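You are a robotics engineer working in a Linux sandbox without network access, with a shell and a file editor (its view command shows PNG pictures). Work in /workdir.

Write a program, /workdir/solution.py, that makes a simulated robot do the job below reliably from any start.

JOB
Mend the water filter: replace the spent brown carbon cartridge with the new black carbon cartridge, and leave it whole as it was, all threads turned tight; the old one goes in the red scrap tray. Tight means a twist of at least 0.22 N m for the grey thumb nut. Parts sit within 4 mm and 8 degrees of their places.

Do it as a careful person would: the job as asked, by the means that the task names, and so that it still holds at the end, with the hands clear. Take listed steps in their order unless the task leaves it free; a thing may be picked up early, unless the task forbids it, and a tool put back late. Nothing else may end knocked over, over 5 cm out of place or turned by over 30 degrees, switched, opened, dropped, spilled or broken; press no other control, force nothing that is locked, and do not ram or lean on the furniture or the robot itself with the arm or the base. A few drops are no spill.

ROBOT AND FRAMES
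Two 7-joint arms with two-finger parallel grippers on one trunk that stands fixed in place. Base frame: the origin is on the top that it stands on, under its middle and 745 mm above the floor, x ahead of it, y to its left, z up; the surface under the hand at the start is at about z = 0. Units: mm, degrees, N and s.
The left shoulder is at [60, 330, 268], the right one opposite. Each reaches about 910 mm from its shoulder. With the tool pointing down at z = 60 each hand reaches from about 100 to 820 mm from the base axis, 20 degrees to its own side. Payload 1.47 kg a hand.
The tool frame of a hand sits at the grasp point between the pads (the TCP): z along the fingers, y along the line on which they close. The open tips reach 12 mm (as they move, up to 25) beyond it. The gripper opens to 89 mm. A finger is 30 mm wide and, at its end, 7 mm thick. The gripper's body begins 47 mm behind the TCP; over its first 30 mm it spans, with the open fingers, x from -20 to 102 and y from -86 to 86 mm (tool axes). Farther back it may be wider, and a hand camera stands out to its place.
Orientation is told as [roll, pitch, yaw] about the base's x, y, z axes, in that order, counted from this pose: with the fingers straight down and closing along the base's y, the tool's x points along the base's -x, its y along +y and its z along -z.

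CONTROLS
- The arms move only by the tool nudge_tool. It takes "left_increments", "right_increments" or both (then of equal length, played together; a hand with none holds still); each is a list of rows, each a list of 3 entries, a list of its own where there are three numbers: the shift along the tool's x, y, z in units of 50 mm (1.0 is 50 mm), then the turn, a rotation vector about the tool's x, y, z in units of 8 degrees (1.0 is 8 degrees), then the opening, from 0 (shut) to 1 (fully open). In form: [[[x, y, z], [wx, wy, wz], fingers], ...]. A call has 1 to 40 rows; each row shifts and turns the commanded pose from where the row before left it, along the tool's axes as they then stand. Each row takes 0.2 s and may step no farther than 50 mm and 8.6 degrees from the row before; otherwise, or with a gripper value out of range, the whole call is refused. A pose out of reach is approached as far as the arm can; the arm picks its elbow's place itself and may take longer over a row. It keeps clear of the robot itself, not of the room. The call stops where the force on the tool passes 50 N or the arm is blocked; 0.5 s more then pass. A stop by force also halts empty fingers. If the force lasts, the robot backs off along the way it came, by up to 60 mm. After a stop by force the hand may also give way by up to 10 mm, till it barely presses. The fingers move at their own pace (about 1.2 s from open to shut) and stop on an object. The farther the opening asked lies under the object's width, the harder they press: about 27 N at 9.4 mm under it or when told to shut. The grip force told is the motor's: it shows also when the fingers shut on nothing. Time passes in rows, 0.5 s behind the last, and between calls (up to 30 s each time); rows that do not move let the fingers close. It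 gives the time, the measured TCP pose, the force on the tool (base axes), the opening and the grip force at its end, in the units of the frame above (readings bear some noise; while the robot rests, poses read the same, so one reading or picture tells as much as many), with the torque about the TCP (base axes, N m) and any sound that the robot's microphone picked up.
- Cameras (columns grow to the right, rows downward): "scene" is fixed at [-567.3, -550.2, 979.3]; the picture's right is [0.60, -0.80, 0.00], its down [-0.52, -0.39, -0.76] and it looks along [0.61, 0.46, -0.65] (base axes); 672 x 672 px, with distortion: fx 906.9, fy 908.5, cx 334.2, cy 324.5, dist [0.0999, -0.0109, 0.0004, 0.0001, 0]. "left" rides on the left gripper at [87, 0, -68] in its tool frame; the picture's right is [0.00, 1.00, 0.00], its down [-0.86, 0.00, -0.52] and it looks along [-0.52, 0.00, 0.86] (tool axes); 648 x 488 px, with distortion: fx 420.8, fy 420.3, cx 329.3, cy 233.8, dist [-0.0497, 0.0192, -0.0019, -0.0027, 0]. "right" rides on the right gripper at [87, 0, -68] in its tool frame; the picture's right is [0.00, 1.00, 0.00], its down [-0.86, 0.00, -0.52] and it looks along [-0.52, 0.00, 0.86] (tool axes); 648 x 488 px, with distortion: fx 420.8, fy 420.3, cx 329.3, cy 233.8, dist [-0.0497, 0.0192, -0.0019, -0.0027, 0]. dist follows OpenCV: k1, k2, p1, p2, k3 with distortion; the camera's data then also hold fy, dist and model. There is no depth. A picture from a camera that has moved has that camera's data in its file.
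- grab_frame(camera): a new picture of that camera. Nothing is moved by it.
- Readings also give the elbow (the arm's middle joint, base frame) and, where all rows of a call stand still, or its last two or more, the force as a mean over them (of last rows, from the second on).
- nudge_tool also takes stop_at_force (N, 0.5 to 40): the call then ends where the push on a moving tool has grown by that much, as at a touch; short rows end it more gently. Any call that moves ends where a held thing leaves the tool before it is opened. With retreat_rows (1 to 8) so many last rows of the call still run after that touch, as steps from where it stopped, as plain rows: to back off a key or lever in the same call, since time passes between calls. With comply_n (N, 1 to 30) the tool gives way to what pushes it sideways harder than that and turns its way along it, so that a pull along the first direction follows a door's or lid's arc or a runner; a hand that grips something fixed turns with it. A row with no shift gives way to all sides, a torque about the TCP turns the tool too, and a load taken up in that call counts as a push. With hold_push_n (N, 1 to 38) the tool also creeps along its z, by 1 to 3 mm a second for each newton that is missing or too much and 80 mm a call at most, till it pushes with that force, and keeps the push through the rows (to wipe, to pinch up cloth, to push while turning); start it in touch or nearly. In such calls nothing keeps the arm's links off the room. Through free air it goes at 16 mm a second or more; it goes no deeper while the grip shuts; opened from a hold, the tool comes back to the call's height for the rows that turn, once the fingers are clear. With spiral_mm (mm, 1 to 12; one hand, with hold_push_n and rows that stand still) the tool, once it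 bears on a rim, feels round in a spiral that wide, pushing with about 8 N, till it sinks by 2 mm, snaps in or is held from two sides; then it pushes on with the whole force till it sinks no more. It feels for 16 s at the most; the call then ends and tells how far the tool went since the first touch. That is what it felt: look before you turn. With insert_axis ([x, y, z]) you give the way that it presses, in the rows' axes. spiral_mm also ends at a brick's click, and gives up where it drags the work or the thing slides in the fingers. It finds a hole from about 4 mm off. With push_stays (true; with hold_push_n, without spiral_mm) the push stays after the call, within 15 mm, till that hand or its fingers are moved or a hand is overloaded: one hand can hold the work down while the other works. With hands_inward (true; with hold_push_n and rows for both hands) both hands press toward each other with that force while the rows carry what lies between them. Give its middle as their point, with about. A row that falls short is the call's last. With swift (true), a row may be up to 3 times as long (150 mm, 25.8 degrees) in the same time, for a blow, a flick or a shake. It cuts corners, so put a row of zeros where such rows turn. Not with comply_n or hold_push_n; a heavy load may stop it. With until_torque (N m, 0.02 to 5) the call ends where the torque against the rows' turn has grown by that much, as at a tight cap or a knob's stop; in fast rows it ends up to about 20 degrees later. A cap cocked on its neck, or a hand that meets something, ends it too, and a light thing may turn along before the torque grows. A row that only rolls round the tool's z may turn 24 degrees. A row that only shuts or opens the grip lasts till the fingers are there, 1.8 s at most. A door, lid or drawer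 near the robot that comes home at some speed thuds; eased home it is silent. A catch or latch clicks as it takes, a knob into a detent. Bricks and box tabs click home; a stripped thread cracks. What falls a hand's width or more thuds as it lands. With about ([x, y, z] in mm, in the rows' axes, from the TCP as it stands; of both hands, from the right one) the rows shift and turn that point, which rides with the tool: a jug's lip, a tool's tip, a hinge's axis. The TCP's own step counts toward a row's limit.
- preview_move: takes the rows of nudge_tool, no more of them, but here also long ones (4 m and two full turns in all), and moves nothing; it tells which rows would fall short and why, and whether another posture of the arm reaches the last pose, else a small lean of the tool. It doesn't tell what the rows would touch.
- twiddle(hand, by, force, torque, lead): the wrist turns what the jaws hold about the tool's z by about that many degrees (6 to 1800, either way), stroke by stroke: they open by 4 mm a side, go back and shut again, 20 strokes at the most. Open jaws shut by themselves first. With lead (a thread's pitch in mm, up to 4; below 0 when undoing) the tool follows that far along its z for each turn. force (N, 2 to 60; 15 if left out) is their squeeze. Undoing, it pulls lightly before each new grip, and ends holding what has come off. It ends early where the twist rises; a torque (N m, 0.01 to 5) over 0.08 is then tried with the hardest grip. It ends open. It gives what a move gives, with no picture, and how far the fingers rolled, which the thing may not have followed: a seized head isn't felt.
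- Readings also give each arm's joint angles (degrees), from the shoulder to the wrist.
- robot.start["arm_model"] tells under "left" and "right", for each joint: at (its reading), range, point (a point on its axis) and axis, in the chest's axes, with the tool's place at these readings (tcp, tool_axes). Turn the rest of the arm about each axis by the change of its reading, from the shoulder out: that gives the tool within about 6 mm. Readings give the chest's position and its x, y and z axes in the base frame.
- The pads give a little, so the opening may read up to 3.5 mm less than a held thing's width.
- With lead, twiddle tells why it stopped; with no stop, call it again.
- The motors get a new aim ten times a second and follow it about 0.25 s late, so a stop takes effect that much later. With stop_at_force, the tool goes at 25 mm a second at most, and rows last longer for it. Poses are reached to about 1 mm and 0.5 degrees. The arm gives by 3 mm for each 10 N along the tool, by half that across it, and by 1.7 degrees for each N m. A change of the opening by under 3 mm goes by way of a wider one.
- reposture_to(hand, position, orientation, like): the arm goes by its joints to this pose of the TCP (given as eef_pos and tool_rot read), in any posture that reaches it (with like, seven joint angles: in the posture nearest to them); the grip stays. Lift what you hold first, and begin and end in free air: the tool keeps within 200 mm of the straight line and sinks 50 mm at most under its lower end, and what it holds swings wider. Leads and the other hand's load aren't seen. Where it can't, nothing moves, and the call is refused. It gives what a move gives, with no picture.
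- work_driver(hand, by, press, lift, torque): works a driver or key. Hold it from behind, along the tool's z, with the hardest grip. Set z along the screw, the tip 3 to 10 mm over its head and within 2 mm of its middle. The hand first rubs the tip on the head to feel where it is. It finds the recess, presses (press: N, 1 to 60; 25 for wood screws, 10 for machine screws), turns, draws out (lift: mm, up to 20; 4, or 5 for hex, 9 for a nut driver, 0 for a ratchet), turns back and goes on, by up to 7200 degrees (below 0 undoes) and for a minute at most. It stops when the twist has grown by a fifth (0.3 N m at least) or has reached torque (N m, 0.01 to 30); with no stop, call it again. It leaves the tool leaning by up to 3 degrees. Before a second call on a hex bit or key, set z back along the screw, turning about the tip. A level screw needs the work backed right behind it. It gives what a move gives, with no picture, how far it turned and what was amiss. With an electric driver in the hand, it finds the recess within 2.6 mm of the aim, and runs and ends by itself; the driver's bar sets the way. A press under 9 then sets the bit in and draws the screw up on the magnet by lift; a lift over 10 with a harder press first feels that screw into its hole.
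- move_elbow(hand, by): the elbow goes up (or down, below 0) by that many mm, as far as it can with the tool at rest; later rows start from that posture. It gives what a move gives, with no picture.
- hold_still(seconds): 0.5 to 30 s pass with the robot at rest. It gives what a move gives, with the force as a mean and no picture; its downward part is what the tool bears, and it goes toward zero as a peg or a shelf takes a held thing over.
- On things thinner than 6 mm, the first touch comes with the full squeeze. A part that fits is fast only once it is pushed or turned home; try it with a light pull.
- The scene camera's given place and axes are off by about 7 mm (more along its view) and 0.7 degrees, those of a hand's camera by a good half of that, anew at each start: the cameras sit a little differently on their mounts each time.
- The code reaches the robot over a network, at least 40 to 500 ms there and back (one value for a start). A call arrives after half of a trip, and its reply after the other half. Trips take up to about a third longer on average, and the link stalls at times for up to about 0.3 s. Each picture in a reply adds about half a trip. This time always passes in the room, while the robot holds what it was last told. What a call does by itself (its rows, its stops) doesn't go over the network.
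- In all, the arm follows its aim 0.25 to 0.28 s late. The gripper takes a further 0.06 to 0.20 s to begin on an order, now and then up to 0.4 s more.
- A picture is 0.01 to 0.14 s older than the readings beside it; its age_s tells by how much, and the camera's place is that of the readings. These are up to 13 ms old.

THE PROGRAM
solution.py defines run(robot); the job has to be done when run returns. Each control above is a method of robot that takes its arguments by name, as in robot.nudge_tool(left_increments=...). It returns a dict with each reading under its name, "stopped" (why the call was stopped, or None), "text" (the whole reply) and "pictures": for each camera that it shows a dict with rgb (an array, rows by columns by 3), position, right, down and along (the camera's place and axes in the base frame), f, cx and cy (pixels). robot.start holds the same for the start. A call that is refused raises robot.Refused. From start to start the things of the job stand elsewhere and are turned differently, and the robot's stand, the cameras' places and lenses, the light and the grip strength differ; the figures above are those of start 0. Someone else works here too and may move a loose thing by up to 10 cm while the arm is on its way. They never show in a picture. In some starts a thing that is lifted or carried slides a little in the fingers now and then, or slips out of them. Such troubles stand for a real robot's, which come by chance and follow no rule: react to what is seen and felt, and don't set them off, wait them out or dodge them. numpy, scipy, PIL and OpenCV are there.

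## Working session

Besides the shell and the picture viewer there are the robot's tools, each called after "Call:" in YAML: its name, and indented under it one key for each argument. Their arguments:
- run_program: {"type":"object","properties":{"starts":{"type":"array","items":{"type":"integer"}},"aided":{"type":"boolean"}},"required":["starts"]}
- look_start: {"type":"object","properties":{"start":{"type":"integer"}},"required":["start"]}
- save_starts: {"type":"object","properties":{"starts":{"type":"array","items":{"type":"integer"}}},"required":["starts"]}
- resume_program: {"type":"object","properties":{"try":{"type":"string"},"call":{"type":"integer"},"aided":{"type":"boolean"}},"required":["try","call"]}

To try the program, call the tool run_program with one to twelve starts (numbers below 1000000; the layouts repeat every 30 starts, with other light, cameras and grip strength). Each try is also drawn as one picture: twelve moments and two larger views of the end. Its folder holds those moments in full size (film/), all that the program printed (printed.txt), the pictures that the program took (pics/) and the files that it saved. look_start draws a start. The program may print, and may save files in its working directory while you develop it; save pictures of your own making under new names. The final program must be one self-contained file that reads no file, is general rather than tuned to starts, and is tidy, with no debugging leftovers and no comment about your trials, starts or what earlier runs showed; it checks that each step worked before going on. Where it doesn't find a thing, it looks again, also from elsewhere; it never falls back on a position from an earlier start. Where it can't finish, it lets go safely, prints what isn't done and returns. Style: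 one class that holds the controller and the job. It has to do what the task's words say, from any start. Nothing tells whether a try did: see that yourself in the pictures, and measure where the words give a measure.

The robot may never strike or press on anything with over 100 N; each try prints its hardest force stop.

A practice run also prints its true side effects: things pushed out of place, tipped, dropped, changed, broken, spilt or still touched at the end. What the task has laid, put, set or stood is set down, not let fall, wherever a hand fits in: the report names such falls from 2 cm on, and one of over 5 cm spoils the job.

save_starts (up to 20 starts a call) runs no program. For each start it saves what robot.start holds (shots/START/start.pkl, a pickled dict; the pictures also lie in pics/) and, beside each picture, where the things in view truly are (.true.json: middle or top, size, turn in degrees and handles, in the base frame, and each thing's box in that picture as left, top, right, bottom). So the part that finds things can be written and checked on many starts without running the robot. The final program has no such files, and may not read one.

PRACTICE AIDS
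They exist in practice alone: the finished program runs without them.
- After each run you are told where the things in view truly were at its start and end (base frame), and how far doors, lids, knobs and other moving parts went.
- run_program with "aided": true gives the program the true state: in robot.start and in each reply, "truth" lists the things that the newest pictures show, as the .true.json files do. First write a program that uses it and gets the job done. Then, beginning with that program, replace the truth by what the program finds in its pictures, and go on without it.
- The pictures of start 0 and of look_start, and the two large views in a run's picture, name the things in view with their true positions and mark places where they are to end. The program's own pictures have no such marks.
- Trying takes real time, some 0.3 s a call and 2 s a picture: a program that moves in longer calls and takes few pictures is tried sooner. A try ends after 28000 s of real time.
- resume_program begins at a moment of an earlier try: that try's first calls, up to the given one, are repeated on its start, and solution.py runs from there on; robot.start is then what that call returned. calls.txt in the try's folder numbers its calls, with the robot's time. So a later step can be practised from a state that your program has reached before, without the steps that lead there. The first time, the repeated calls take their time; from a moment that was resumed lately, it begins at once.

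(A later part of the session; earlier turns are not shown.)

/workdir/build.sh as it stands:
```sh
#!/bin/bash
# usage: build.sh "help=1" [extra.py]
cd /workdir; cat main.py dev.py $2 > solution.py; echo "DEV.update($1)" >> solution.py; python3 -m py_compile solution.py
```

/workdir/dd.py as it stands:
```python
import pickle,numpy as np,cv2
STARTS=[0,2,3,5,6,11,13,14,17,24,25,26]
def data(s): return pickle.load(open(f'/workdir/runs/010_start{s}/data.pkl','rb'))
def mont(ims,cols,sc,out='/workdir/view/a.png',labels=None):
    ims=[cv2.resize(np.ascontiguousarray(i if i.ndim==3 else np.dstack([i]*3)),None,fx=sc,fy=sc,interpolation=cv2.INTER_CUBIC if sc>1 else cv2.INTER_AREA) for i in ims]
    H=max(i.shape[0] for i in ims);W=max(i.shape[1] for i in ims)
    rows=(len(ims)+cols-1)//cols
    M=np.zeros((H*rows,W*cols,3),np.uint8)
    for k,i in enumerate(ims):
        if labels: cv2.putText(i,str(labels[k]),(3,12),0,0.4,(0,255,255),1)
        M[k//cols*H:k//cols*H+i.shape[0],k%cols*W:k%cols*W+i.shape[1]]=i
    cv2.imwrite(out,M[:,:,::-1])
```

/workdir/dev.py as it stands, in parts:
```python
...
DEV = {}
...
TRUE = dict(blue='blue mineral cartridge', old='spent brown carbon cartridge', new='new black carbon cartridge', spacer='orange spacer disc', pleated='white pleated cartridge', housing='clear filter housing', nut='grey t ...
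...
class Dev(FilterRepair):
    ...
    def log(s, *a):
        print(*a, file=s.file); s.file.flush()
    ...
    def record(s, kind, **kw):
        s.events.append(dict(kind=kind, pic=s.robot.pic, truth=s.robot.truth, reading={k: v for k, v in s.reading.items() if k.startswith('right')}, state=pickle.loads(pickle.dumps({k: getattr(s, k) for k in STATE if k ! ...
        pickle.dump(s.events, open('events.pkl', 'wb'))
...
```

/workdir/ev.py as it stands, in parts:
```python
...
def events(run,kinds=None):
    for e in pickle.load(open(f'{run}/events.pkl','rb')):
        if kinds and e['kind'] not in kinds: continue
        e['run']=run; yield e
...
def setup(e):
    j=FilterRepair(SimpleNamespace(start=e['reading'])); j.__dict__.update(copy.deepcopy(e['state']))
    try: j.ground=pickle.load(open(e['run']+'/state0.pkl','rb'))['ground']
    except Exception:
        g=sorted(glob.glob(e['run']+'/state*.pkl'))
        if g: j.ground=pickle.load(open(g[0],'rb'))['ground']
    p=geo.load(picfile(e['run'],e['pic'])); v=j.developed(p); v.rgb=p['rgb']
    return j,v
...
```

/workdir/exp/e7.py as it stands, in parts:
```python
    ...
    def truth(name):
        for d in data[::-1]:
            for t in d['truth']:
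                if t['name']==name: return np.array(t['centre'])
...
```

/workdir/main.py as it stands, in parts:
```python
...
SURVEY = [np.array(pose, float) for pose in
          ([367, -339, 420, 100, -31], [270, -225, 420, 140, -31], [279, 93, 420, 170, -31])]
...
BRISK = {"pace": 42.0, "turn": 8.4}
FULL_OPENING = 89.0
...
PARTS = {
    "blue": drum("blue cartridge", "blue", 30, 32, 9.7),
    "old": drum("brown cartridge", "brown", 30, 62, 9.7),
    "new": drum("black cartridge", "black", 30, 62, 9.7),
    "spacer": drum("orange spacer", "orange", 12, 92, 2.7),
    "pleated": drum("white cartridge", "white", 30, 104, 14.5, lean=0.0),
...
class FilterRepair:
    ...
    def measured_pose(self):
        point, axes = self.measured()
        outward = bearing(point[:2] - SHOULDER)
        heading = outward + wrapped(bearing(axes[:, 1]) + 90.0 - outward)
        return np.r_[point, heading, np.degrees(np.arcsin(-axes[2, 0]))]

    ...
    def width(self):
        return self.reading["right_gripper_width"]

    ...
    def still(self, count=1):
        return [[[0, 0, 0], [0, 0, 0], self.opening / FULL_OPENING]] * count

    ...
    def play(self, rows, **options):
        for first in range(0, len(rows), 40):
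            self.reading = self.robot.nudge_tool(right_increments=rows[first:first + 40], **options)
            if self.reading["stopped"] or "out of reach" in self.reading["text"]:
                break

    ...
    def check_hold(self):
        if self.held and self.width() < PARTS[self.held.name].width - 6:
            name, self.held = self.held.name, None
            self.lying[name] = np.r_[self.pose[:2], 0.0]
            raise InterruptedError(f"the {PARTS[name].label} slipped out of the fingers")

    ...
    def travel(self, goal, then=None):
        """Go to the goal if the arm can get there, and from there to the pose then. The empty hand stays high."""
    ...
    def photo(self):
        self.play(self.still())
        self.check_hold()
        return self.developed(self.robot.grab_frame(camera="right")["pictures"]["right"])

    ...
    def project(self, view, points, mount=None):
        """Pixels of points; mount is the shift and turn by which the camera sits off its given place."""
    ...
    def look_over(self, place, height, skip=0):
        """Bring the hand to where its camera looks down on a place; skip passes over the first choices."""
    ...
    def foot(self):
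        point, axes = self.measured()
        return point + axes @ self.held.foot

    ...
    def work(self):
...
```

View /workdir/flip.png

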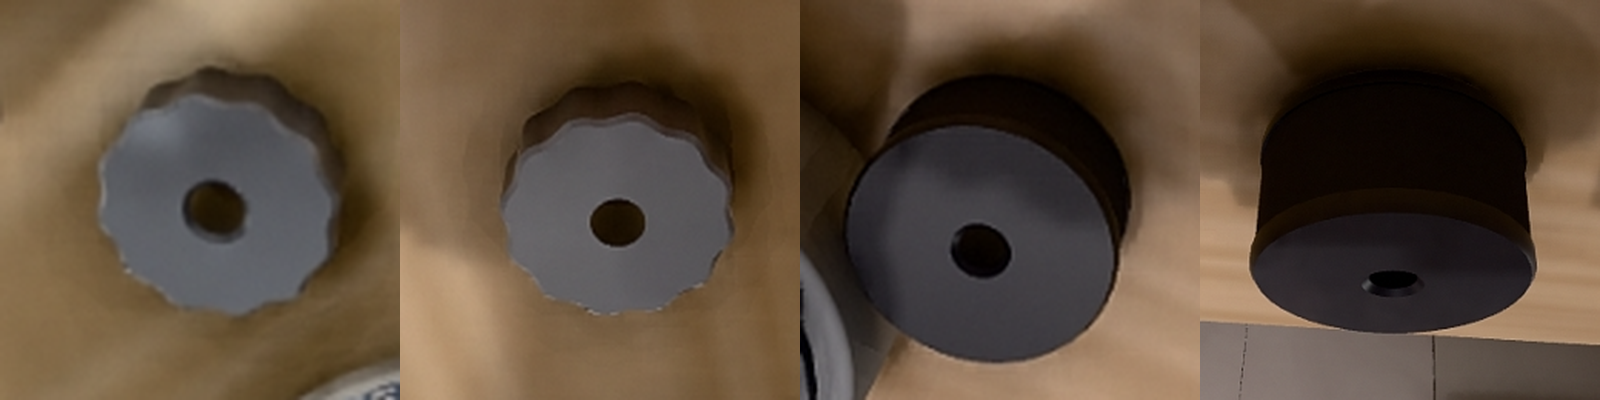

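```bash
cd /workdir && cat > drop.py <<'E'


# ---- practice only: let go of parts on the way, to see how they land
import random
class Drop(Dev):
    def __init__(s, robot):
        super().__init__(robot)
        s.rng = random.Random(int(sum(robot.start['right_joint angles']) * 10) + DEV.get('seed', 0))
        s.first = s.rng.choice(DEV.get('first', range(0, 10))); s.dropped = {}; s.armed = False
    def take_hold(s, name, place, *a):
        super().take_hold(name, place, *a); s.armed = True
    def follow(s, way):
        if s.held and s.armed and s.done >= s.first and s.dropped.get(s.done, 0) < DEV.get('times', 1) and s.held.name in DEV.get('names', PARTS) and s.rng.random() < DEV.get('p', 1):
            s.dropped[s.done] = s.dropped.get(s.done, 0) + 1
            rows = s.rows(way, **BRISK); dist = np.cumsum([50 * np.linalg.norm(r[0]) for r in rows])
            k = max(1, int(np.searchsorted(dist, s.rng.uniform(20, min(dist[-1], 330))))); k = min(k, 36)
            w = (s.width() + 14) / 89
            rows = rows[:k] + [[r[0], r[1], w] for r in rows[k:k + 2]] + [[[0, 0, 0], [0, 0, 0], w]] * 2
            s.play(rows); s.pose = s.measured_pose(); s.log('  DROP', s.held.name, s.foot().round())
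            s.play(s.still()); s.armed = False
            s.check_hold(); s.log('  NOT DROPPED'); return False
        s.armed = False
        return super().follow(way)
    def recover(s, name):
        if DEV.get('views'):
            fell = s.lying[name]; s.opening = FULL_OPENING; t = None
            for k in range(3):
                if s.look_over(fell, 250.0 + 40 * k, skip=2 * k):
                    s.photo(); s.record('landed', name=name, fell=fell); t = s.robot.truth.get(TRUE[name]) or t
            for pose in SURVEY if t is None else []:
                if s.travel(pose): s.photo(); s.record('landed', name=name, fell=fell); t = s.robot.truth.get(TRUE[name]) or t
            s.log('  LANDED', name, fell.round(), t); print('LANDED', name, fell[:2].round(), t and (t['centre'], t['tilt']))
            if t and 8 < t['tilt'] < 172:
                for k in range(3):
                    if s.look_over(np.array(t['centre']) * (1, 1, 0), 170.0 + 30 * k, skip=2 * k): s.photo(); s.record('landed', name=name, fell=fell)
        super().recover(name)
def run(robot):
    d = Drop(robot)
    try: d.work()
    except Exception:
        d.log(traceback.format_exc()); print(traceback.format_exc()[-600:])
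E
./build.sh "views=1, times=2" drop.py
```

```text
(no output)
```

Call:
run_program:
  starts: [1,2,3,5,6,11,14,17,24,26,30,38]
  aided: true

```text
start 1: the program ran to its end; ended at 415 s after 323 calls; force stops 0; side effects: none; picture: runs/022_start1/film.png
truly, at the start (base frame, mm): water filter base middle [216.0, -37.0, 91.0], turned -78.0 degrees; blue mineral cartridge middle [205.0, -39.0, 47.0], turned -78.0 degrees; new black carbon cartridge middle [232.0, -242.0, 19.0], turned 91.0 degrees; orange spacer disc middle [205.0, -39.0, 98.0], turned -78.0 degrees; white pleated cartridge middle [205.0, -39.0, 119.0], turned -78.0 degrees; clear filter housing middle [205.0, -39.0, 94.0], turned -78.0 degrees; grey thumb nut middle [205.0, -39.0, 163.0], turned -78.0 degrees; yellow end cap middle [205.0, -39.0, 180.0], turned -78.0 degrees; spent brown carbon cartridge middle [205.0, -39.0, 77.0], turned -78.0 degrees; water filter leaflet middle [469.0, 9.0, 133.0], turned -87.0 degrees; green tray middle [232.0, -242.0, 6.0], turned -89.0 degrees; red scrap tray middle [261.0, 190.0, 6.0], turned -90.0 degrees
truly, at the end (base frame, mm): water filter base middle [216.0, -36.0, 91.0], turned -77.0 degrees; blue mineral cartridge middle [205.0, -39.0, 47.0], turned -77.0 degrees; new black carbon cartridge middle [232.0, -242.0, 19.0], turned 91.0 degrees; orange spacer disc middle [71.0, 167.0, 6.0], turned -112.0 degrees; white pleated cartridge middle [360.0, -311.0, 15.0], turned -75.0 degrees; clear filter housing middle [72.0, -103.0, 62.0], turned -53.0 degrees; grey thumb nut middle [249.0, 65.0, 7.0], turned -69.0 degrees; yellow end cap middle [120.0, 89.0, 8.0], turned -69.0 degrees; spent brown carbon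 cartridge middle [253.0, 179.0, 32.0], turned 112.0 degrees; purifier scrap top [261.0, 190.0, 4.0], turned -90.0 degrees; water filter leaflet middle [469.0, 9.0, 133.0], turned -87.0 degrees
the brown cartridge slipped out of the fingers
LANDED old [245. 120.] ([243.0, 101.0, 23.0], 20)
the brown cartridge slipped out of the fingers
LANDED old [253. 157.] ([253.0, 179.0, 32.0], 90)
Stopped: the brown cartridge is not to be found. Not done: put the brown cartridge in the red tray; fit the black cartridge; fit the orange spacer; fit the white cartridge; fit the housing; fit the thumb nut; fit the end cap.

start 2: the program ran to its end; ended at 424 s after 257 calls; force stops 0; side effects: purifier spent was dropped, not set down; picture: runs/022_start2/film.png
truly, at the start (base frame, mm): water filter base middle [191.0, -83.0, 91.0], turned -70.0 degrees; blue mineral cartridge middle [180.0, -87.0, 47.0], turned -70.0 degrees; new black carbon cartridge middle [284.0, -329.0, 19.0], turned 143.0 degrees; orange spacer disc middle [180.0, -87.0, 98.0], turned -70.0 degrees; white pleated cartridge middle [180.0, -87.0, 119.0], turned -70.0 degrees; clear filter housing middle [180.0, -87.0, 94.0], turned -70.0 degrees; grey thumb nut middle [180.0, -87.0, 163.0], turned -70.0 degrees; yellow end cap middle [180.0, -87.0, 180.0], turned -70.0 degrees; spent brown carbon cartridge middle [180.0, -87.0, 77.0], turned -70.0 degrees; purifier scrap top [265.0, 188.0, 4.0], turned -92.0 degrees; water filter leaflet middle [478.0, -5.0, 133.0], turned -94.0 degrees; green tray middle [250.0, -311.0, 6.0], turned -77.0 degrees
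truly, at the end (base frame, mm): water filter base middle [190.0, -82.0, 91.0], turned -69.0 degrees; blue mineral cartridge middle [180.0, -87.0, 47.0], turned -69.0 degrees; new black carbon cartridge middle [284.0, -329.0, 19.0], turned 143.0 degrees; orange spacer disc middle [73.0, -184.0, 6.0], turned -98.0 degrees; white pleated cartridge middle [378.0, -408.0, 15.0], turned -88.0 degrees; clear filter housing middle [72.0, 106.0, 62.0], turned -45.0 degrees; grey thumb nut middle [172.0, 71.0, 7.0], turned -76.0 degrees; yellow end cap middle [265.0, 8.0, 8.0], turned -75.0 degrees; spent brown carbon cartridge middle [232.0, 28.0, 28.0], turned -100.0 degrees; purifier scrap top [265.0, 188.0, 4.0], turned -92.0 degrees; water filter leaflet middle [478.0, -5.0, 133.0], turned -94.0 degrees
the brown cartridge slipped out of the fingers
LANDED old [225.  49.] ([232.0, 28.0, 28.0], 90)
Stopped: the brown cartridge is not to be found. Not done: put the brown cartridge in the red tray; fit the black cartridge; fit the orange spacer; fit the white cartridge; fit the housing; fit the thumb nut; fit the end cap.

start 3: the program ran to its end; ended at 187 s after 128 calls; force stops 0; side effects: none; picture: runs/022_start3/film.png
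truly, at the start (base frame, mm): water filter base middle [190.0, 53.0, 91.0], turned -108.0 degrees; blue mineral cartridge middle [179.0, 56.0, 47.0], turned -108.0 degrees; new black carbon cartridge middle [98.0, -97.0, 15.0], turned -18.0 degrees; orange spacer disc middle [179.0, 56.0, 98.0], turned -108.0 degrees; white pleated cartridge middle [179.0, 56.0, 119.0], turned -108.0 degrees; clear filter housing middle [179.0, 56.0, 94.0], turned -108.0 degrees; grey thumb nut middle [179.0, 56.0, 163.0], turned -108.0 degrees; yellow end cap middle [179.0, 56.0, 180.0], turned -108.0 degrees; spent brown carbon cartridge middle [179.0, 56.0, 77.0], turned -108.0 degrees; water filter leaflet middle [474.0, 107.0, 133.0], turned -99.0 degrees
truly, at the end (base frame, mm): water filter base middle [190.0, 53.0, 91.0], turned -108.0 degrees; blue mineral cartridge middle [179.0, 56.0, 47.0], turned -108.0 degrees; new black carbon cartridge middle [98.0, -97.0, 15.0], turned -18.0 degrees; orange spacer disc middle [179.0, 56.0, 98.0], turned -108.0 degrees; white pleated cartridge middle [179.0, 56.0, 119.0], turned -108.0 degrees; clear filter housing middle [179.0, 56.0, 94.0], turned -108.0 degrees; grey thumb nut middle [179.0, 56.0, 163.0], turned -108.0 degrees; yellow end cap middle [310.0, 100.0, 11.0], turned 138.0 degrees; spent brown carbon cartridge middle [179.0, 56.0, 77.0], turned -108.0 degrees; water filter leaflet middle [474.0, 107.0, 133.0], turned -99.0 degrees; red scrap tray middle [261.0, 240.0, 6.0], turned -90.0 degrees; green tray middle [261.0, -218.0, 6.0], turned -96.0 degrees
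the end cap slipped out of the fingers
LANDED cap [ 88. 138.] ([323.0, 90.0, 11.0], 90)
Stopped: the end cap cannot be gripped. Not done: take off the end cap; take off the thumb nut; take off the housing; take off the white cartridge; take off the orange spacer; put the brown cartridge in the red tray; fit the black cartridge; fit the orange spacer; fit the white cartridge; fit the housing; fit the thumb nut; fit the end cap.

start 5: the program ran to its end; ended at 352 s after 214 calls; force stops 0; side effects: none; picture: runs/022_start5/film.png
truly, at the start (base frame, mm): water filter base middle [170.0, 11.0, 91.0], turned -157.0 degrees; blue mineral cartridge middle [166.0, 22.0, 47.0], turned -157.0 degrees; new black carbon cartridge middle [283.0, -292.0, 19.0], turned -30.0 degrees; orange spacer disc middle [166.0, 22.0, 98.0], turned -157.0 degrees; white pleated cartridge middle [166.0, 22.0, 119.0], turned -157.0 degrees; clear filter housing middle [166.0, 22.0, 94.0], turned -157.0 degrees; grey thumb nut middle [166.0, 22.0, 163.0], turned -157.0 degrees; yellow end cap middle [166.0, 22.0, 180.0], turned -157.0 degrees; spent brown carbon cartridge middle [166.0, 22.0, 77.0], turned -157.0 degrees; purifier scrap top [274.0, 239.0, 4.0], turned -101.0 degrees; water filter leaflet middle [495.0, 50.0, 133.0], turned -90.0 degrees; red scrap tray middle [274.0, 239.0, 6.0], turned -101.0 degrees; green tray middle [252.0, -262.0, 6.0], turned -88.0 degrees
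truly, at the end (base frame, mm): water filter base middle [170.0, 12.0, 91.0], turned -156.0 degrees; blue mineral cartridge middle [166.0, 22.0, 47.0], turned -156.0 degrees; new black carbon cartridge middle [283.0, -292.0, 19.0], turned -30.0 degrees; orange spacer disc middle [51.0, -67.0, 6.0], turned 88.0 degrees; white pleated cartridge middle [313.0, 40.0, 15.0], turned -84.0 degrees; clear filter housing middle [232.0, -106.0, 62.0], turned -177.0 degrees; grey thumb nut middle [103.0, 137.0, 7.0], turned 179.0 degrees; yellow end cap middle [265.0, 105.0, 8.0], turned -164.0 degrees; spent brown carbon cartridge middle [166.0, 22.0, 77.0], turned -156.0 degrees; purifier scrap top [274.0, 239.0, 4.0], turned -101.0 degrees; green tray middle [252.0, -262.0, 6.0], turned -88.0 degrees; water filter leaflet middle [495.0, 50.0, 133.0], turned -90.0 degrees; red scrap tray middle [274.0, 239.0, 6.0], turned -101.0 degrees
the orange spacer slipped out of the fingers
LANDED spacer [153. -65.] ([51.0, -67.0, 6.0], 0)
Stopped: the hand cannot get at the orange spacer. Not done: take off the orange spacer; put the brown cartridge in the red tray; fit the black cartridge; fit the orange spacer; fit the white cartridge; fit the housing; fit the thumb nut; fit the end cap.

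start 6: the program ran to its end; ended at 349 s after 256 calls; force stops 0; side effects: none; picture: runs/022_start6/film.png
truly, at the start (base frame, mm): water filter base middle [239.0, -119.0, 91.0], turned -106.0 degrees; blue mineral cartridge middle [228.0, -116.0, 47.0], turned -106.0 degrees; new black carbon cartridge middle [205.0, -312.0, 19.0], turned 147.0 degrees; orange spacer disc middle [228.0, -116.0, 98.0], turned -106.0 degrees; clear filter housing middle [228.0, -116.0, 94.0], turned -106.0 degrees; grey thumb nut middle [228.0, -116.0, 163.0], turned -106.0 degrees; yellow end cap middle [228.0, -116.0, 180.0], turned -106.0 degrees; spent brown carbon cartridge middle [228.0, -116.0, 77.0], turned -106.0 degrees; purifier scrap top [265.0, 148.0, 4.0], turned -103.0 degrees; water filter leaflet middle [495.0, -86.0, 133.0], turned -99.0 degrees; green tray middle [238.0, -302.0, 6.0], turned -89.0 degrees
truly, at the end (base frame, mm): water filter base middle [239.0, -119.0, 91.0], turned -106.0 degrees; blue mineral cartridge middle [228.0, -116.0, 47.0], turned -106.0 degrees; new black carbon cartridge middle [185.0, -207.0, 15.0], turned 166.0 degrees; orange spacer disc middle [103.0, -151.0, 6.0], turned -42.0 degrees; clear filter housing middle [120.0, 104.0, 62.0], turned -76.0 degrees; grey thumb nut middle [200.0, 8.0, 7.0], turned -81.0 degrees; yellow end cap middle [311.0, -24.0, 8.0], turned -108.0 degrees; spent brown carbon cartridge middle [265.0, 149.0, 19.0], turned 159.0 degrees; purifier scrap top [265.0, 148.0, 4.0], turned -103.0 degrees; water filter leaflet middle [495.0, -86.0, 133.0], turned -99.0 degrees; green tray middle [238.0, -302.0, 6.0], turned -88.0 degrees; red scrap tray middle [265.0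, 148.0, 6.0], turned -103.0 degrees
the black cartridge slipped out of the fingers
LANDED new [ 239. -207.] ([185.0, -207.0, 15.0], 0)
Stopped: the hand cannot get at the black cartridge. Not done: fit the black cartridge; fit the orange spacer; fit the white cartridge; fit the housing; fit the thumb nut; fit the end cap.

start 11: the program ran to its end; ended at 403 s after 277 calls; force stops 0; side effects: purifier spent was dropped, not set down; picture: runs/022_start11/film.png
truly, at the start (base frame, mm): water filter base middle [141.0, -124.0, 91.0], turned -79.0 degrees; blue mineral cartridge middle [130.0, -126.0, 47.0], turned -79.0 degrees; new black carbon cartridge middle [201.0, -285.0, 19.0], turned -86.0 degrees; orange spacer disc middle [130.0, -126.0, 98.0], turned -79.0 degrees; clear filter housing middle [130.0, -126.0, 94.0], turned -79.0 degrees; grey thumb nut middle [130.0, -126.0, 163.0], turned -79.0 degrees; yellow end cap middle [130.0, -126.0, 180.0], turned -79.0 degrees; spent brown carbon cartridge middle [130.0, -126.0, 77.0], turned -79.0 degrees; purifier scrap top [264.0, 150.0, 4.0], turned -93.0 degrees; water filter leaflet middle [492.0, -18.0, 133.0], turned -91.0 degrees; red scrap tray middle [264.0, 150.0, 6.0], turned -93.0 degrees; green tray middle [234.0, -310.0, 6.0], turned -92.0 degrees
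truly, at the end (base frame, mm): water filter base middle [141.0, -122.0, 91.0], turned -77.0 degrees; blue mineral cartridge middle [130.0, -124.0, 47.0], turned -77.0 degrees; new black carbon cartridge middle [201.0, -285.0, 19.0], turned -86.0 degrees; orange spacer disc middle [215.0, -441.0, 6.0], turned -33.0 degrees; white pleated cartridge middle [88.0, 105.0, 15.0], turned -115.0 degrees; clear filter housing middle [297.0, 6.0, 62.0], turned -103.0 degrees; grey thumb nut middle [200.0, 24.0, 7.0], turned -71.0 degrees; yellow end cap middle [216.0, -40.0, 8.0], turned -118.0 degrees; spent brown carbon cartridge middle [277.0, 71.0, 23.0], turned -5.0 degrees; purifier scrap top [264.0, 150.0, 4.0], turned -93.0 degrees; water filter leaflet middle [492.0, -18.0, 133.0], turned -91.0 degrees
the brown cartridge slipped out of the fingers
LANDED old [216.  52.] ([277.0, 71.0, 23.0], 19)
Stopped: the brown cartridge is not to be found. Not done: put the brown cartridge in the red tray; fit the black cartridge; fit the orange spacer; fit the white cartridge; fit the housing; fit the thumb nut; fit the end cap.

start 14: the program ran to its end; ended at 957 s after 670 calls; force stops 0; side effects: none; picture: runs/022_start14/film.png
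truly, at the start (base frame, mm): water filter base middle [199.0, 3.0, 91.0], turned -153.0 degrees; blue mineral cartridge middle [193.0, 13.0, 47.0], turned -153.0 degrees; new black carbon cartridge middle [78.0, -227.0, 15.0], turned -164.0 degrees; orange spacer disc middle [193.0, 13.0, 98.0], turned -153.0 degrees; white pleated cartridge middle [193.0, 13.0, 119.0], turned -153.0 degrees; clear filter housing middle [193.0, 13.0, 94.0], turned -153.0 degrees; grey thumb nut middle [193.0, 13.0, 163.0], turned -153.0 degrees; yellow end cap middle [193.0, 13.0, 180.0], turned -153.0 degrees; spent brown carbon cartridge middle [193.0, 13.0, 77.0], turned -153.0 degrees; purifier scrap top [266.0, 205.0, 4.0], turned -92.0 degrees; green tray middle [281.0, -259.0, 6.0], turned -80.0 degrees; water filter leaflet middle [465.0, 68.0, 133.0], turned -89.0 degrees; red scrap tray middle [266.0, 205.0, 6.0], turned -92.0 degrees
truly, at the end (base frame, mm): water filter base middle [198.0, 3.0, 91.0], turned -153.0 degrees; blue mineral cartridge middle [193.0, 14.0, 47.0], turned -153.0 degrees; new black carbon cartridge middle [194.0, 14.0, 77.0], turned -176.0 degrees; orange spacer disc middle [194.0, 14.0, 98.0], turned 84.0 degrees; white pleated cartridge middle [308.0, 128.0, 24.0], turned -82.0 degrees; clear filter housing middle [424.0, -265.0, 62.0], turned 164.0 degrees; yellow end cap middle [121.0, 121.0, 8.0], turned -120.0 degrees; spent brown carbon cartridge middle [275.0, 187.0, 19.0], turned -35.0 degrees; purifier scrap top [266.0, 205.0, 4.0], turned -92.0 degrees; red scrap tray middle [266.0, 205.0, 6.0], turned -92.0 degrees; water filter leaflet middle [465.0, 68.0, 133.0], turned -89.0 degrees; green tray middle [281.0, -259.0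, 6.0], turned -80.0 degrees
the housing slipped out of the fingers
LANDED housing [193.  14.] ([193.0, 14.0, 94.0], 0)
the orange spacer slipped out of the fingers
LANDED spacer [193.   3.] ([338.0, -72.0, 6.0], 0)
the orange spacer slipped out of the fingers
LANDED spacer [247. -84.] ([265.0, -80.0, 6.0], 0)
the white cartridge slipped out of the fingers
LANDED pleated [235.  34.] ([302.0, 126.0, 24.0], 159)
Stopped: the white cartridge cannot be gripped. Not done: fit the white cartridge; fit the housing; fit the thumb nut; fit the end cap.

start 17: the program ran to its end; ended at 452 s after 290 calls; force stops 0; side effects: none; picture: runs/022_start17/film.png
truly, at the start (base frame, mm): water filter base middle [170.0, -38.0, 91.0], turned -63.0 degrees; blue mineral cartridge middle [160.0, -43.0, 47.0], turned -63.0 degrees; new black carbon cartridge middle [48.0, -216.0, 15.0], turned 135.0 degrees; orange spacer disc middle [160.0, -43.0, 98.0], turned -63.0 degrees; white pleated cartridge middle [160.0, -43.0, 119.0], turned -63.0 degrees; clear filter housing middle [160.0, -43.0, 94.0], turned -63.0 degrees; grey thumb nut middle [160.0, -43.0, 163.0], turned -63.0 degrees; yellow end cap middle [160.0, -43.0, 180.0], turned -63.0 degrees; spent brown carbon cartridge middle [160.0, -43.0, 77.0], turned -63.0 degrees; purifier scrap top [220.0, 228.0, 4.0], turned -92.0 degrees; water filter leaflet middle [407.0, 21.0, 133.0], turned -88.0 degrees; green tray middle [219.0, -265.0, 6.0], turned -89.0 degrees
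truly, at the end (base frame, mm): water filter base middle [170.0, -38.0, 91.0], turned -63.0 degrees; blue mineral cartridge middle [160.0, -43.0, 47.0], turned -63.0 degrees; new black carbon cartridge middle [124.0, -257.0, 28.0], turned 161.0 degrees; orange spacer disc middle [232.0, -408.0, 6.0], turned -18.0 degrees; white pleated cartridge middle [247.0, 56.0, 15.0], turned 91.0 degrees; clear filter housing middle [377.0, -296.0, 62.0], turned -127.0 degrees; grey thumb nut middle [88.0, 137.0, 7.0], turned -77.0 degrees; yellow end cap middle [168.0, 88.0, 8.0], turned -59.0 degrees; spent brown carbon cartridge middle [230.0, 211.0, 19.0], turned 109.0 degrees; purifier scrap top [220.0, 228.0, 4.0], turned -92.0 degrees; water filter leaflet middle [407.0, 21.0, 133.0], turned -88.0 degrees
the black cartridge slipped out of the fingers
LANDED new [  48. -214.] ([124.0, -257.0, 28.0], 90)
Stopped: the black cartridge is not to be found. Not done: fit the black cartridge; fit the orange spacer; fit the white cartridge; fit the housing; fit the thumb nut; fit the end cap.

start 24: the program ran to its end; ended at 391 s after 269 calls; force stops 0; side effects: none; picture: runs/022_start24/film.png
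truly, at the start (base frame, mm): water filter base middle [211.0, -140.0, 91.0], turned -95.0 degrees; blue mineral cartridge middle [200.0, -139.0, 47.0], turned -95.0 degrees; new black carbon cartridge middle [27.0, -143.0, 15.0], turned -17.0 degrees; orange spacer disc middle [200.0, -139.0, 98.0], turned -95.0 degrees; white pleated cartridge middle [200.0, -139.0, 119.0], turned -95.0 degrees; clear filter housing middle [200.0, -139.0, 94.0], turned -95.0 degrees; grey thumb nut middle [200.0, -139.0, 163.0], turned -95.0 degrees; yellow end cap middle [200.0, -139.0, 180.0], turned -95.0 degrees; spent brown carbon cartridge middle [200.0, -139.0, 77.0], turned -95.0 degrees; purifier scrap top [222.0, 178.0, 4.0], turned -93.0 degrees; water filter leaflet middle [426.0, -27.0, 133.0], turned -85.0 degrees; green tray middle [213.0, -314.0, 6.0], turned -91.0 degrees
truly, at the end (base frame, mm): water filter base middle [211.0, -140.0, 91.0], turned -95.0 degrees; blue mineral cartridge middle [199.0, -139.0, 47.0], turned -95.0 degrees; new black carbon cartridge middle [27.0, -143.0, 15.0], turned -17.0 degrees; orange spacer disc middle [200.0, -138.0, 98.0], turned -95.0 degrees; white pleated cartridge middle [200.0, -138.0, 119.0], turned -95.0 degrees; clear filter housing middle [266.0, -201.0, 78.0], turned -77.0 degrees; grey thumb nut middle [217.0, 55.0, 7.0], turned -165.0 degrees; yellow end cap middle [200.0, -8.0, 8.0], turned -82.0 degrees; spent brown carbon cartridge middle [200.0, -138.0, 77.0], turned -95.0 degrees; purifier scrap top [222.0, 178.0, 4.0], turned -93.0 degrees
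the housing slipped out of the fingers
LANDED housing [ 278. -233.] ([265.0, -202.0, 78.0], 32)
Stopped: the fingers do not get around the housing. Not done: take off the housing; take off the white cartridge; take off the orange spacer; put the brown cartridge in the red tray; fit the black cartridge; fit the orange spacer; fit the white cartridge; fit the housing; fit the thumb nut; fit the end cap.

start 26: the program ran to its end; ended at 268 s after 192 calls; force stops 0; side effects: none; picture: runs/022_start26/film.png
truly, at the start (base frame, mm): water filter base middle [174.0, 35.0, 91.0], turned -39.0 degrees; blue mineral cartridge middle [167.0, 26.0, 47.0], turned -39.0 degrees; new black carbon cartridge middle [27.0, -199.0, 15.0], turned -83.0 degrees; orange spacer disc middle [167.0, 26.0, 98.0], turned -39.0 degrees; white pleated cartridge middle [167.0, 26.0, 119.0], turned -39.0 degrees; clear filter housing middle [167.0, 26.0, 94.0], turned -39.0 degrees; grey thumb nut middle [167.0, 26.0, 163.0], turned -39.0 degrees; yellow end cap middle [167.0, 26.0, 180.0], turned -39.0 degrees; spent brown carbon cartridge middle [167.0, 26.0, 77.0], turned -39.0 degrees; purifier scrap top [211.0, 240.0, 4.0], turned -90.0 degrees; water filter leaflet middle [412.0, 127.0, 133.0], turned -85.0 degrees; green tray middle [220.0, -194.0, 6.0], turned -96.0 degrees; red scrap tray middle [211.0, 240.0, 6.0], turned -90.0 degrees
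truly, at the end (base frame, mm): water filter base middle [174.0, 34.0, 91.0], turned -38.0 degrees; blue mineral cartridge middle [167.0, 25.0, 47.0], turned -38.0 degrees; new black carbon cartridge middle [27.0, -199.0, 15.0], turned -83.0 degrees; orange spacer disc middle [167.0, 25.0, 98.0], turned -38.0 degrees; white pleated cartridge middle [167.0, 25.0, 119.0], turned -38.0 degrees; clear filter housing middle [265.0, 45.0, 38.0], turned -161.0 degrees; yellow end cap middle [105.0, 152.0, 8.0], turned 33.0 degrees; spent brown carbon cartridge middle [167.0, 25.0, 77.0], turned -38.0 degrees; purifier scrap top [211.0, 240.0, 4.0], turned -90.0 degrees; water filter leaflet middle [418.0, 129.0, 133.0], turned -84.0 degrees
the housing slipped out of the fingers
LANDED housing [258. -52.] ([265.0, 45.0, 38.0], 90)
Stopped: the housing is not to be found. Not done: take off the housing; take off the white cartridge; take off the orange spacer; put the brown cartridge in the red tray; fit the black cartridge; fit the orange spacer; fit the white cartridge; fit the housing; fit the thumb nut; fit the end cap.

start 30: the program ran to its end; ended at 731 s after 524 calls; force stops 0; side effects: purifier spent was dropped, not set down; picture: runs/022_start30/film.png
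truly, at the start (base frame, mm): water filter base middle [157.0, -12.0, 91.0], turned -108.0 degrees; blue mineral cartridge middle [146.0, -8.0, 47.0], turned -108.0 degrees; new black carbon cartridge middle [103.0, -221.0, 15.0], turned -158.0 degrees; orange spacer disc middle [146.0, -8.0, 98.0], turned -108.0 degrees; white pleated cartridge middle [146.0, -8.0, 119.0], turned -108.0 degrees; clear filter housing middle [146.0, -8.0, 94.0], turned -108.0 degrees; grey thumb nut middle [146.0, -8.0, 163.0], turned -108.0 degrees; yellow end cap middle [146.0, -8.0, 180.0], turned -108.0 degrees; spent brown carbon cartridge middle [146.0, -8.0, 77.0], turned -108.0 degrees; purifier scrap top [261.0, 190.0, 4.0], turned -90.0 degrees; water filter leaflet middle [478.0, 10.0, 133.0], turned -99.0 degrees; red scrap tray middle [261.0, 190.0, 6.0], turned -90.0 degrees; green tray middle [247.0, -269.0, 6.0], turned -96.0 degrees
truly, at the end (base frame, mm): 
the orange spacer slipped out of the fingers
LANDED spacer [ 167. -101.] ([17.0, -173.0, 6.0], 180)
the orange spacer slipped out of the fingers
LANDED spacer [  14. -175.] ([16.0, -173.0, 6.0], 180)
the brown cartridge slipped out of the fingers
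LANDED old [194.  73.] ([255.0, 174.0, 32.0], 90)
the brown cartridge slipped out of the fingers
LANDED old [ 193. -196.] ([255.0, 174.0, 32.0], 90)
Stopped: the brown cartridge cannot be gripped. Not done: put the brown cartridge in the red tray; fit the black cartridge; fit the orange spacer; fit the white cartridge; fit the housing; fit the thumb nut; fit the end cap.

start 38: the program ran to its end; ended at 477 s after 353 calls; force stops 0; side effects: none; picture: runs/022_start38/film.png
truly, at the start (base frame, mm): water filter base middle [195.0, 9.0, 91.0], turned -60.0 degrees; blue mineral cartridge middle [185.0, 4.0, 47.0], turned -60.0 degrees; new black carbon cartridge middle [296.0, -239.0, 19.0], turned -77.0 degrees; orange spacer disc middle [185.0, 4.0, 98.0], turned -60.0 degrees; white pleated cartridge middle [185.0, 4.0, 119.0], turned -60.0 degrees; clear filter housing middle [185.0, 4.0, 94.0], turned -60.0 degrees; grey thumb nut middle [185.0, 4.0, 163.0], turned -60.0 degrees; yellow end cap middle [185.0, 4.0, 180.0], turned -60.0 degrees; spent brown carbon cartridge middle [185.0, 4.0, 77.0], turned -60.0 degrees; purifier scrap top [261.0, 221.0, 4.0], turned -84.0 degrees; water filter leaflet middle [478.0, 70.0, 133.0], turned -83.0 degrees; green tray middle [261.0, -219.0, 6.0], turned -88.0 degrees; red scrap tray middle [261.0, 221.0, 6.0], turned -84.0 degrees
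truly, at the end (base frame, mm): water filter base middle [195.0, 9.0, 91.0], turned -60.0 degrees; blue mineral cartridge middle [185.0, 4.0, 47.0], turned -60.0 degrees; new black carbon cartridge middle [185.0, 3.0, 77.0], turned -39.0 degrees; orange spacer disc middle [185.0, 4.0, 98.0], turned -137.0 degrees; white pleated cartridge middle [194.0, -101.0, 28.0], turned -168.0 degrees; clear filter housing middle [120.0, -120.0, 62.0], turned -45.0 degrees; grey thumb nut middle [89.0, 120.0, 7.0], turned -43.0 degrees; yellow end cap middle [265.0, 105.0, 8.0], turned -65.0 degrees; spent brown carbon cartridge middle [271.0, 204.0, 19.0], turned 99.0 degrees; purifier scrap top [261.0, 221.0, 4.0], turned -84.0 degrees; water filter leaflet middle [478.0, 70.0, 133.0], turned -83.0 degrees; red scrap tray middle [261.0, 221.0, 6.0], turned -84.0 degrees; green tray middle [261.0, -219.0, 6.0], turned -88.0 degrees
the white cartridge slipped out of the fingers
LANDED pleated [185.   5.] ([194.0, -101.0, 28.0], 90)
Stopped: the hand cannot get at the white cartridge. Not done: fit the white cartridge; fit the housing; fit the thumb nut; fit the end cap.
```

```bash
cd /workdir && cat > land.py <<'E'
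from ev import *
import sys
def landed(runs):
    for r in runs:
        groups=[]
        for e in events(r,['landed']):
            key=(e['name'],tuple(e['fell']))
            if not groups or groups[-1][0]!=key: groups.append((key,[]))
            groups[-1][1].append(e)
        for k,g in groups: yield r,k[0],g
if __name__=='__main__':
    ims=[]
    for r,n,g in landed(sys.argv[1:]):
        g=[e for e in g if TRUE[n] in e['truth']]
        if not g: continue
        t=g[-1]['truth'][TRUE[n]]
        if t['tilt'] in (0,180): continue
        print(r,n,[(e['truth'][TRUE[n]]['centre'],e['truth'][TRUE[n]]['tilt']) for e in g][::2],t)
        for e in (g[0],g[-2]):
            j,v=setup(e); c=j.project(v,np.array(e['truth'][TRUE[n]]['centre'])); S=130
            c=np.clip(c,S,v.size-S).astype(int); ims.append(v.rgb[c[1]-S:c[1]+S,c[0]-S:c[0]+S])
    ims+=[ims[0]*0]*(-len(ims)%6)
    cv2.imwrite('landed.png',np.vstack([np.hstack(ims[k:k+6]) for k in range(0,len(ims),6)])[...,::-1])
E
python3 land.py runs/022_* | cut -c1-330
```

```text
runs/022_start1 old [([243.0, 101.0, 23.0], 20), ([243.0, 101.0, 23.0], 20), ([243.0, 101.0, 23.0], 20)] {'name': 'spent brown carbon cartridge', 'centre': [243.0, 101.0, 23.0], 'size': [56.0, 56.0, 30.0], 'yaw': 138.0, 'tilt': 20, 'foot_top_z': [-4.0, 51.0]}
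runs/022_start1 old [([253.0, 179.0, 32.0], 90), ([253.0, 179.0, 32.0], 90), ([253.0, 179.0, 32.0], 90)] {'name': 'spent brown carbon cartridge', 'centre': [253.0, 179.0, 32.0], 'size': [56.0, 56.0, 30.0], 'yaw': 112.0, 'tilt': 90, 'foot_top_z': [-2.0, 66.0]}
runs/022_start11 old [([277.0, 71.0, 23.0], 19), ([277.0, 71.0, 23.0], 19), ([277.0, 71.0, 23.0], 19)] {'name': 'spent brown carbon cartridge', 'centre': [277.0, 71.0, 23.0], 'size': [56.0, 56.0, 30.0], 'yaw': -5.0, 'tilt': 19, 'foot_top_z': [-1.0, 47.0]}
runs/022_start14 pleated [([302.0, 126.0, 24.0], 159), ([302.0, 126.0, 24.0], 159), ([302.0, 126.0, 24.0], 159)] {'name': 'white pleated cartridge', 'centre': [302.0, 126.0, 24.0], 'size': [56.0, 56.0, 30.0], 'yaw': -85.0, 'tilt': 159, 'foot_top_z': [-2.0, 49.0]}
runs/022_start17 new [([124.0, -257.0, 28.0], 90), ([124.0, -257.0, 28.0], 90), ([124.0, -257.0, 28.0], 90)] {'name': 'new black carbon cartridge', 'centre': [124.0, -257.0, 28.0], 'size': [56.0, 56.0, 30.0], 'yaw': 161.0, 'tilt': 90, 'foot_top_z': [-11.0, 67.0]}
runs/022_start2 old [([232.0, 28.0, 28.0], 90), ([232.0, 28.0, 28.0], 90), ([232.0, 28.0, 28.0], 90)] {'name': 'spent brown carbon cartridge', 'centre': [232.0, 28.0, 28.0], 'size': [56.0, 56.0, 30.0], 'yaw': -100.0, 'tilt': 90, 'foot_top_z': [-12.0, 68.0]}
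runs/022_start24 housing [([265.0, -202.0, 78.0], 32), ([265.0, -202.0, 78.0], 32), ([265.0, -202.0, 78.0], 32)] {'name': 'clear filter housing', 'centre': [265.0, -202.0, 78.0], 'size': [75.0, 75.0, 124.0], 'yaw': -79.0, 'tilt': 32, 'foot_top_z': [-2.0, 158.0]}
runs/022_start26 housing [([265.0, 45.0, 38.0], 90), ([265.0, 45.0, 38.0], 90), ([265.0, 45.0, 38.0], 90)] {'name': 'clear filter housing', 'centre': [265.0, 45.0, 38.0], 'size': [75.0, 75.0, 124.0], 'yaw': -161.0, 'tilt': 90, 'foot_top_z': [-9.0, 84.0]}
runs/022_start3 cap [([323.0, 90.0, 11.0], 90), ([323.0, 90.0, 11.0], 90), ([323.0, 90.0, 11.0], 90)] {'name': 'yellow end cap', 'centre': [323.0, 90.0, 11.0], 'size': [22.0, 22.0, 16.0], 'yaw': 150.0, 'tilt': 90, 'foot_top_z': [0.0, 23.0]}
runs/022_start30 old [([255.0, 174.0, 32.0], 90), ([255.0, 174.0, 32.0], 90), ([255.0, 174.0, 32.0], 90)] {'name': 'spent brown carbon cartridge', 'centre': [255.0, 174.0, 32.0], 'size': [56.0, 56.0, 30.0], 'yaw': -155.0, 'tilt': 90, 'foot_top_z': [-6.0, 70.0]}
runs/022_start30 old [([255.0, 174.0, 32.0], 90), ([255.0, 174.0, 32.0], 90), ([255.0, 174.0, 32.0], 90)] {'name': 'spent brown carbon cartridge', 'centre': [255.0, 174.0, 32.0], 'size': [56.0, 56.0, 30.0], 'yaw': -155.0, 'tilt': 90, 'foot_top_z': [-6.0, 70.0]}
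runs/022_start38 pleated [([194.0, -101.0, 28.0], 90), ([194.0, -101.0, 28.0], 90), ([194.0, -101.0, 28.0], 90)] {'name': 'white pleated cartridge', 'centre': [194.0, -101.0, 28.0], 'size': [56.0, 56.0, 30.0], 'yaw': -168.0, 'tilt': 90, 'foot_top_z': [-11.0, 68.0]}
```

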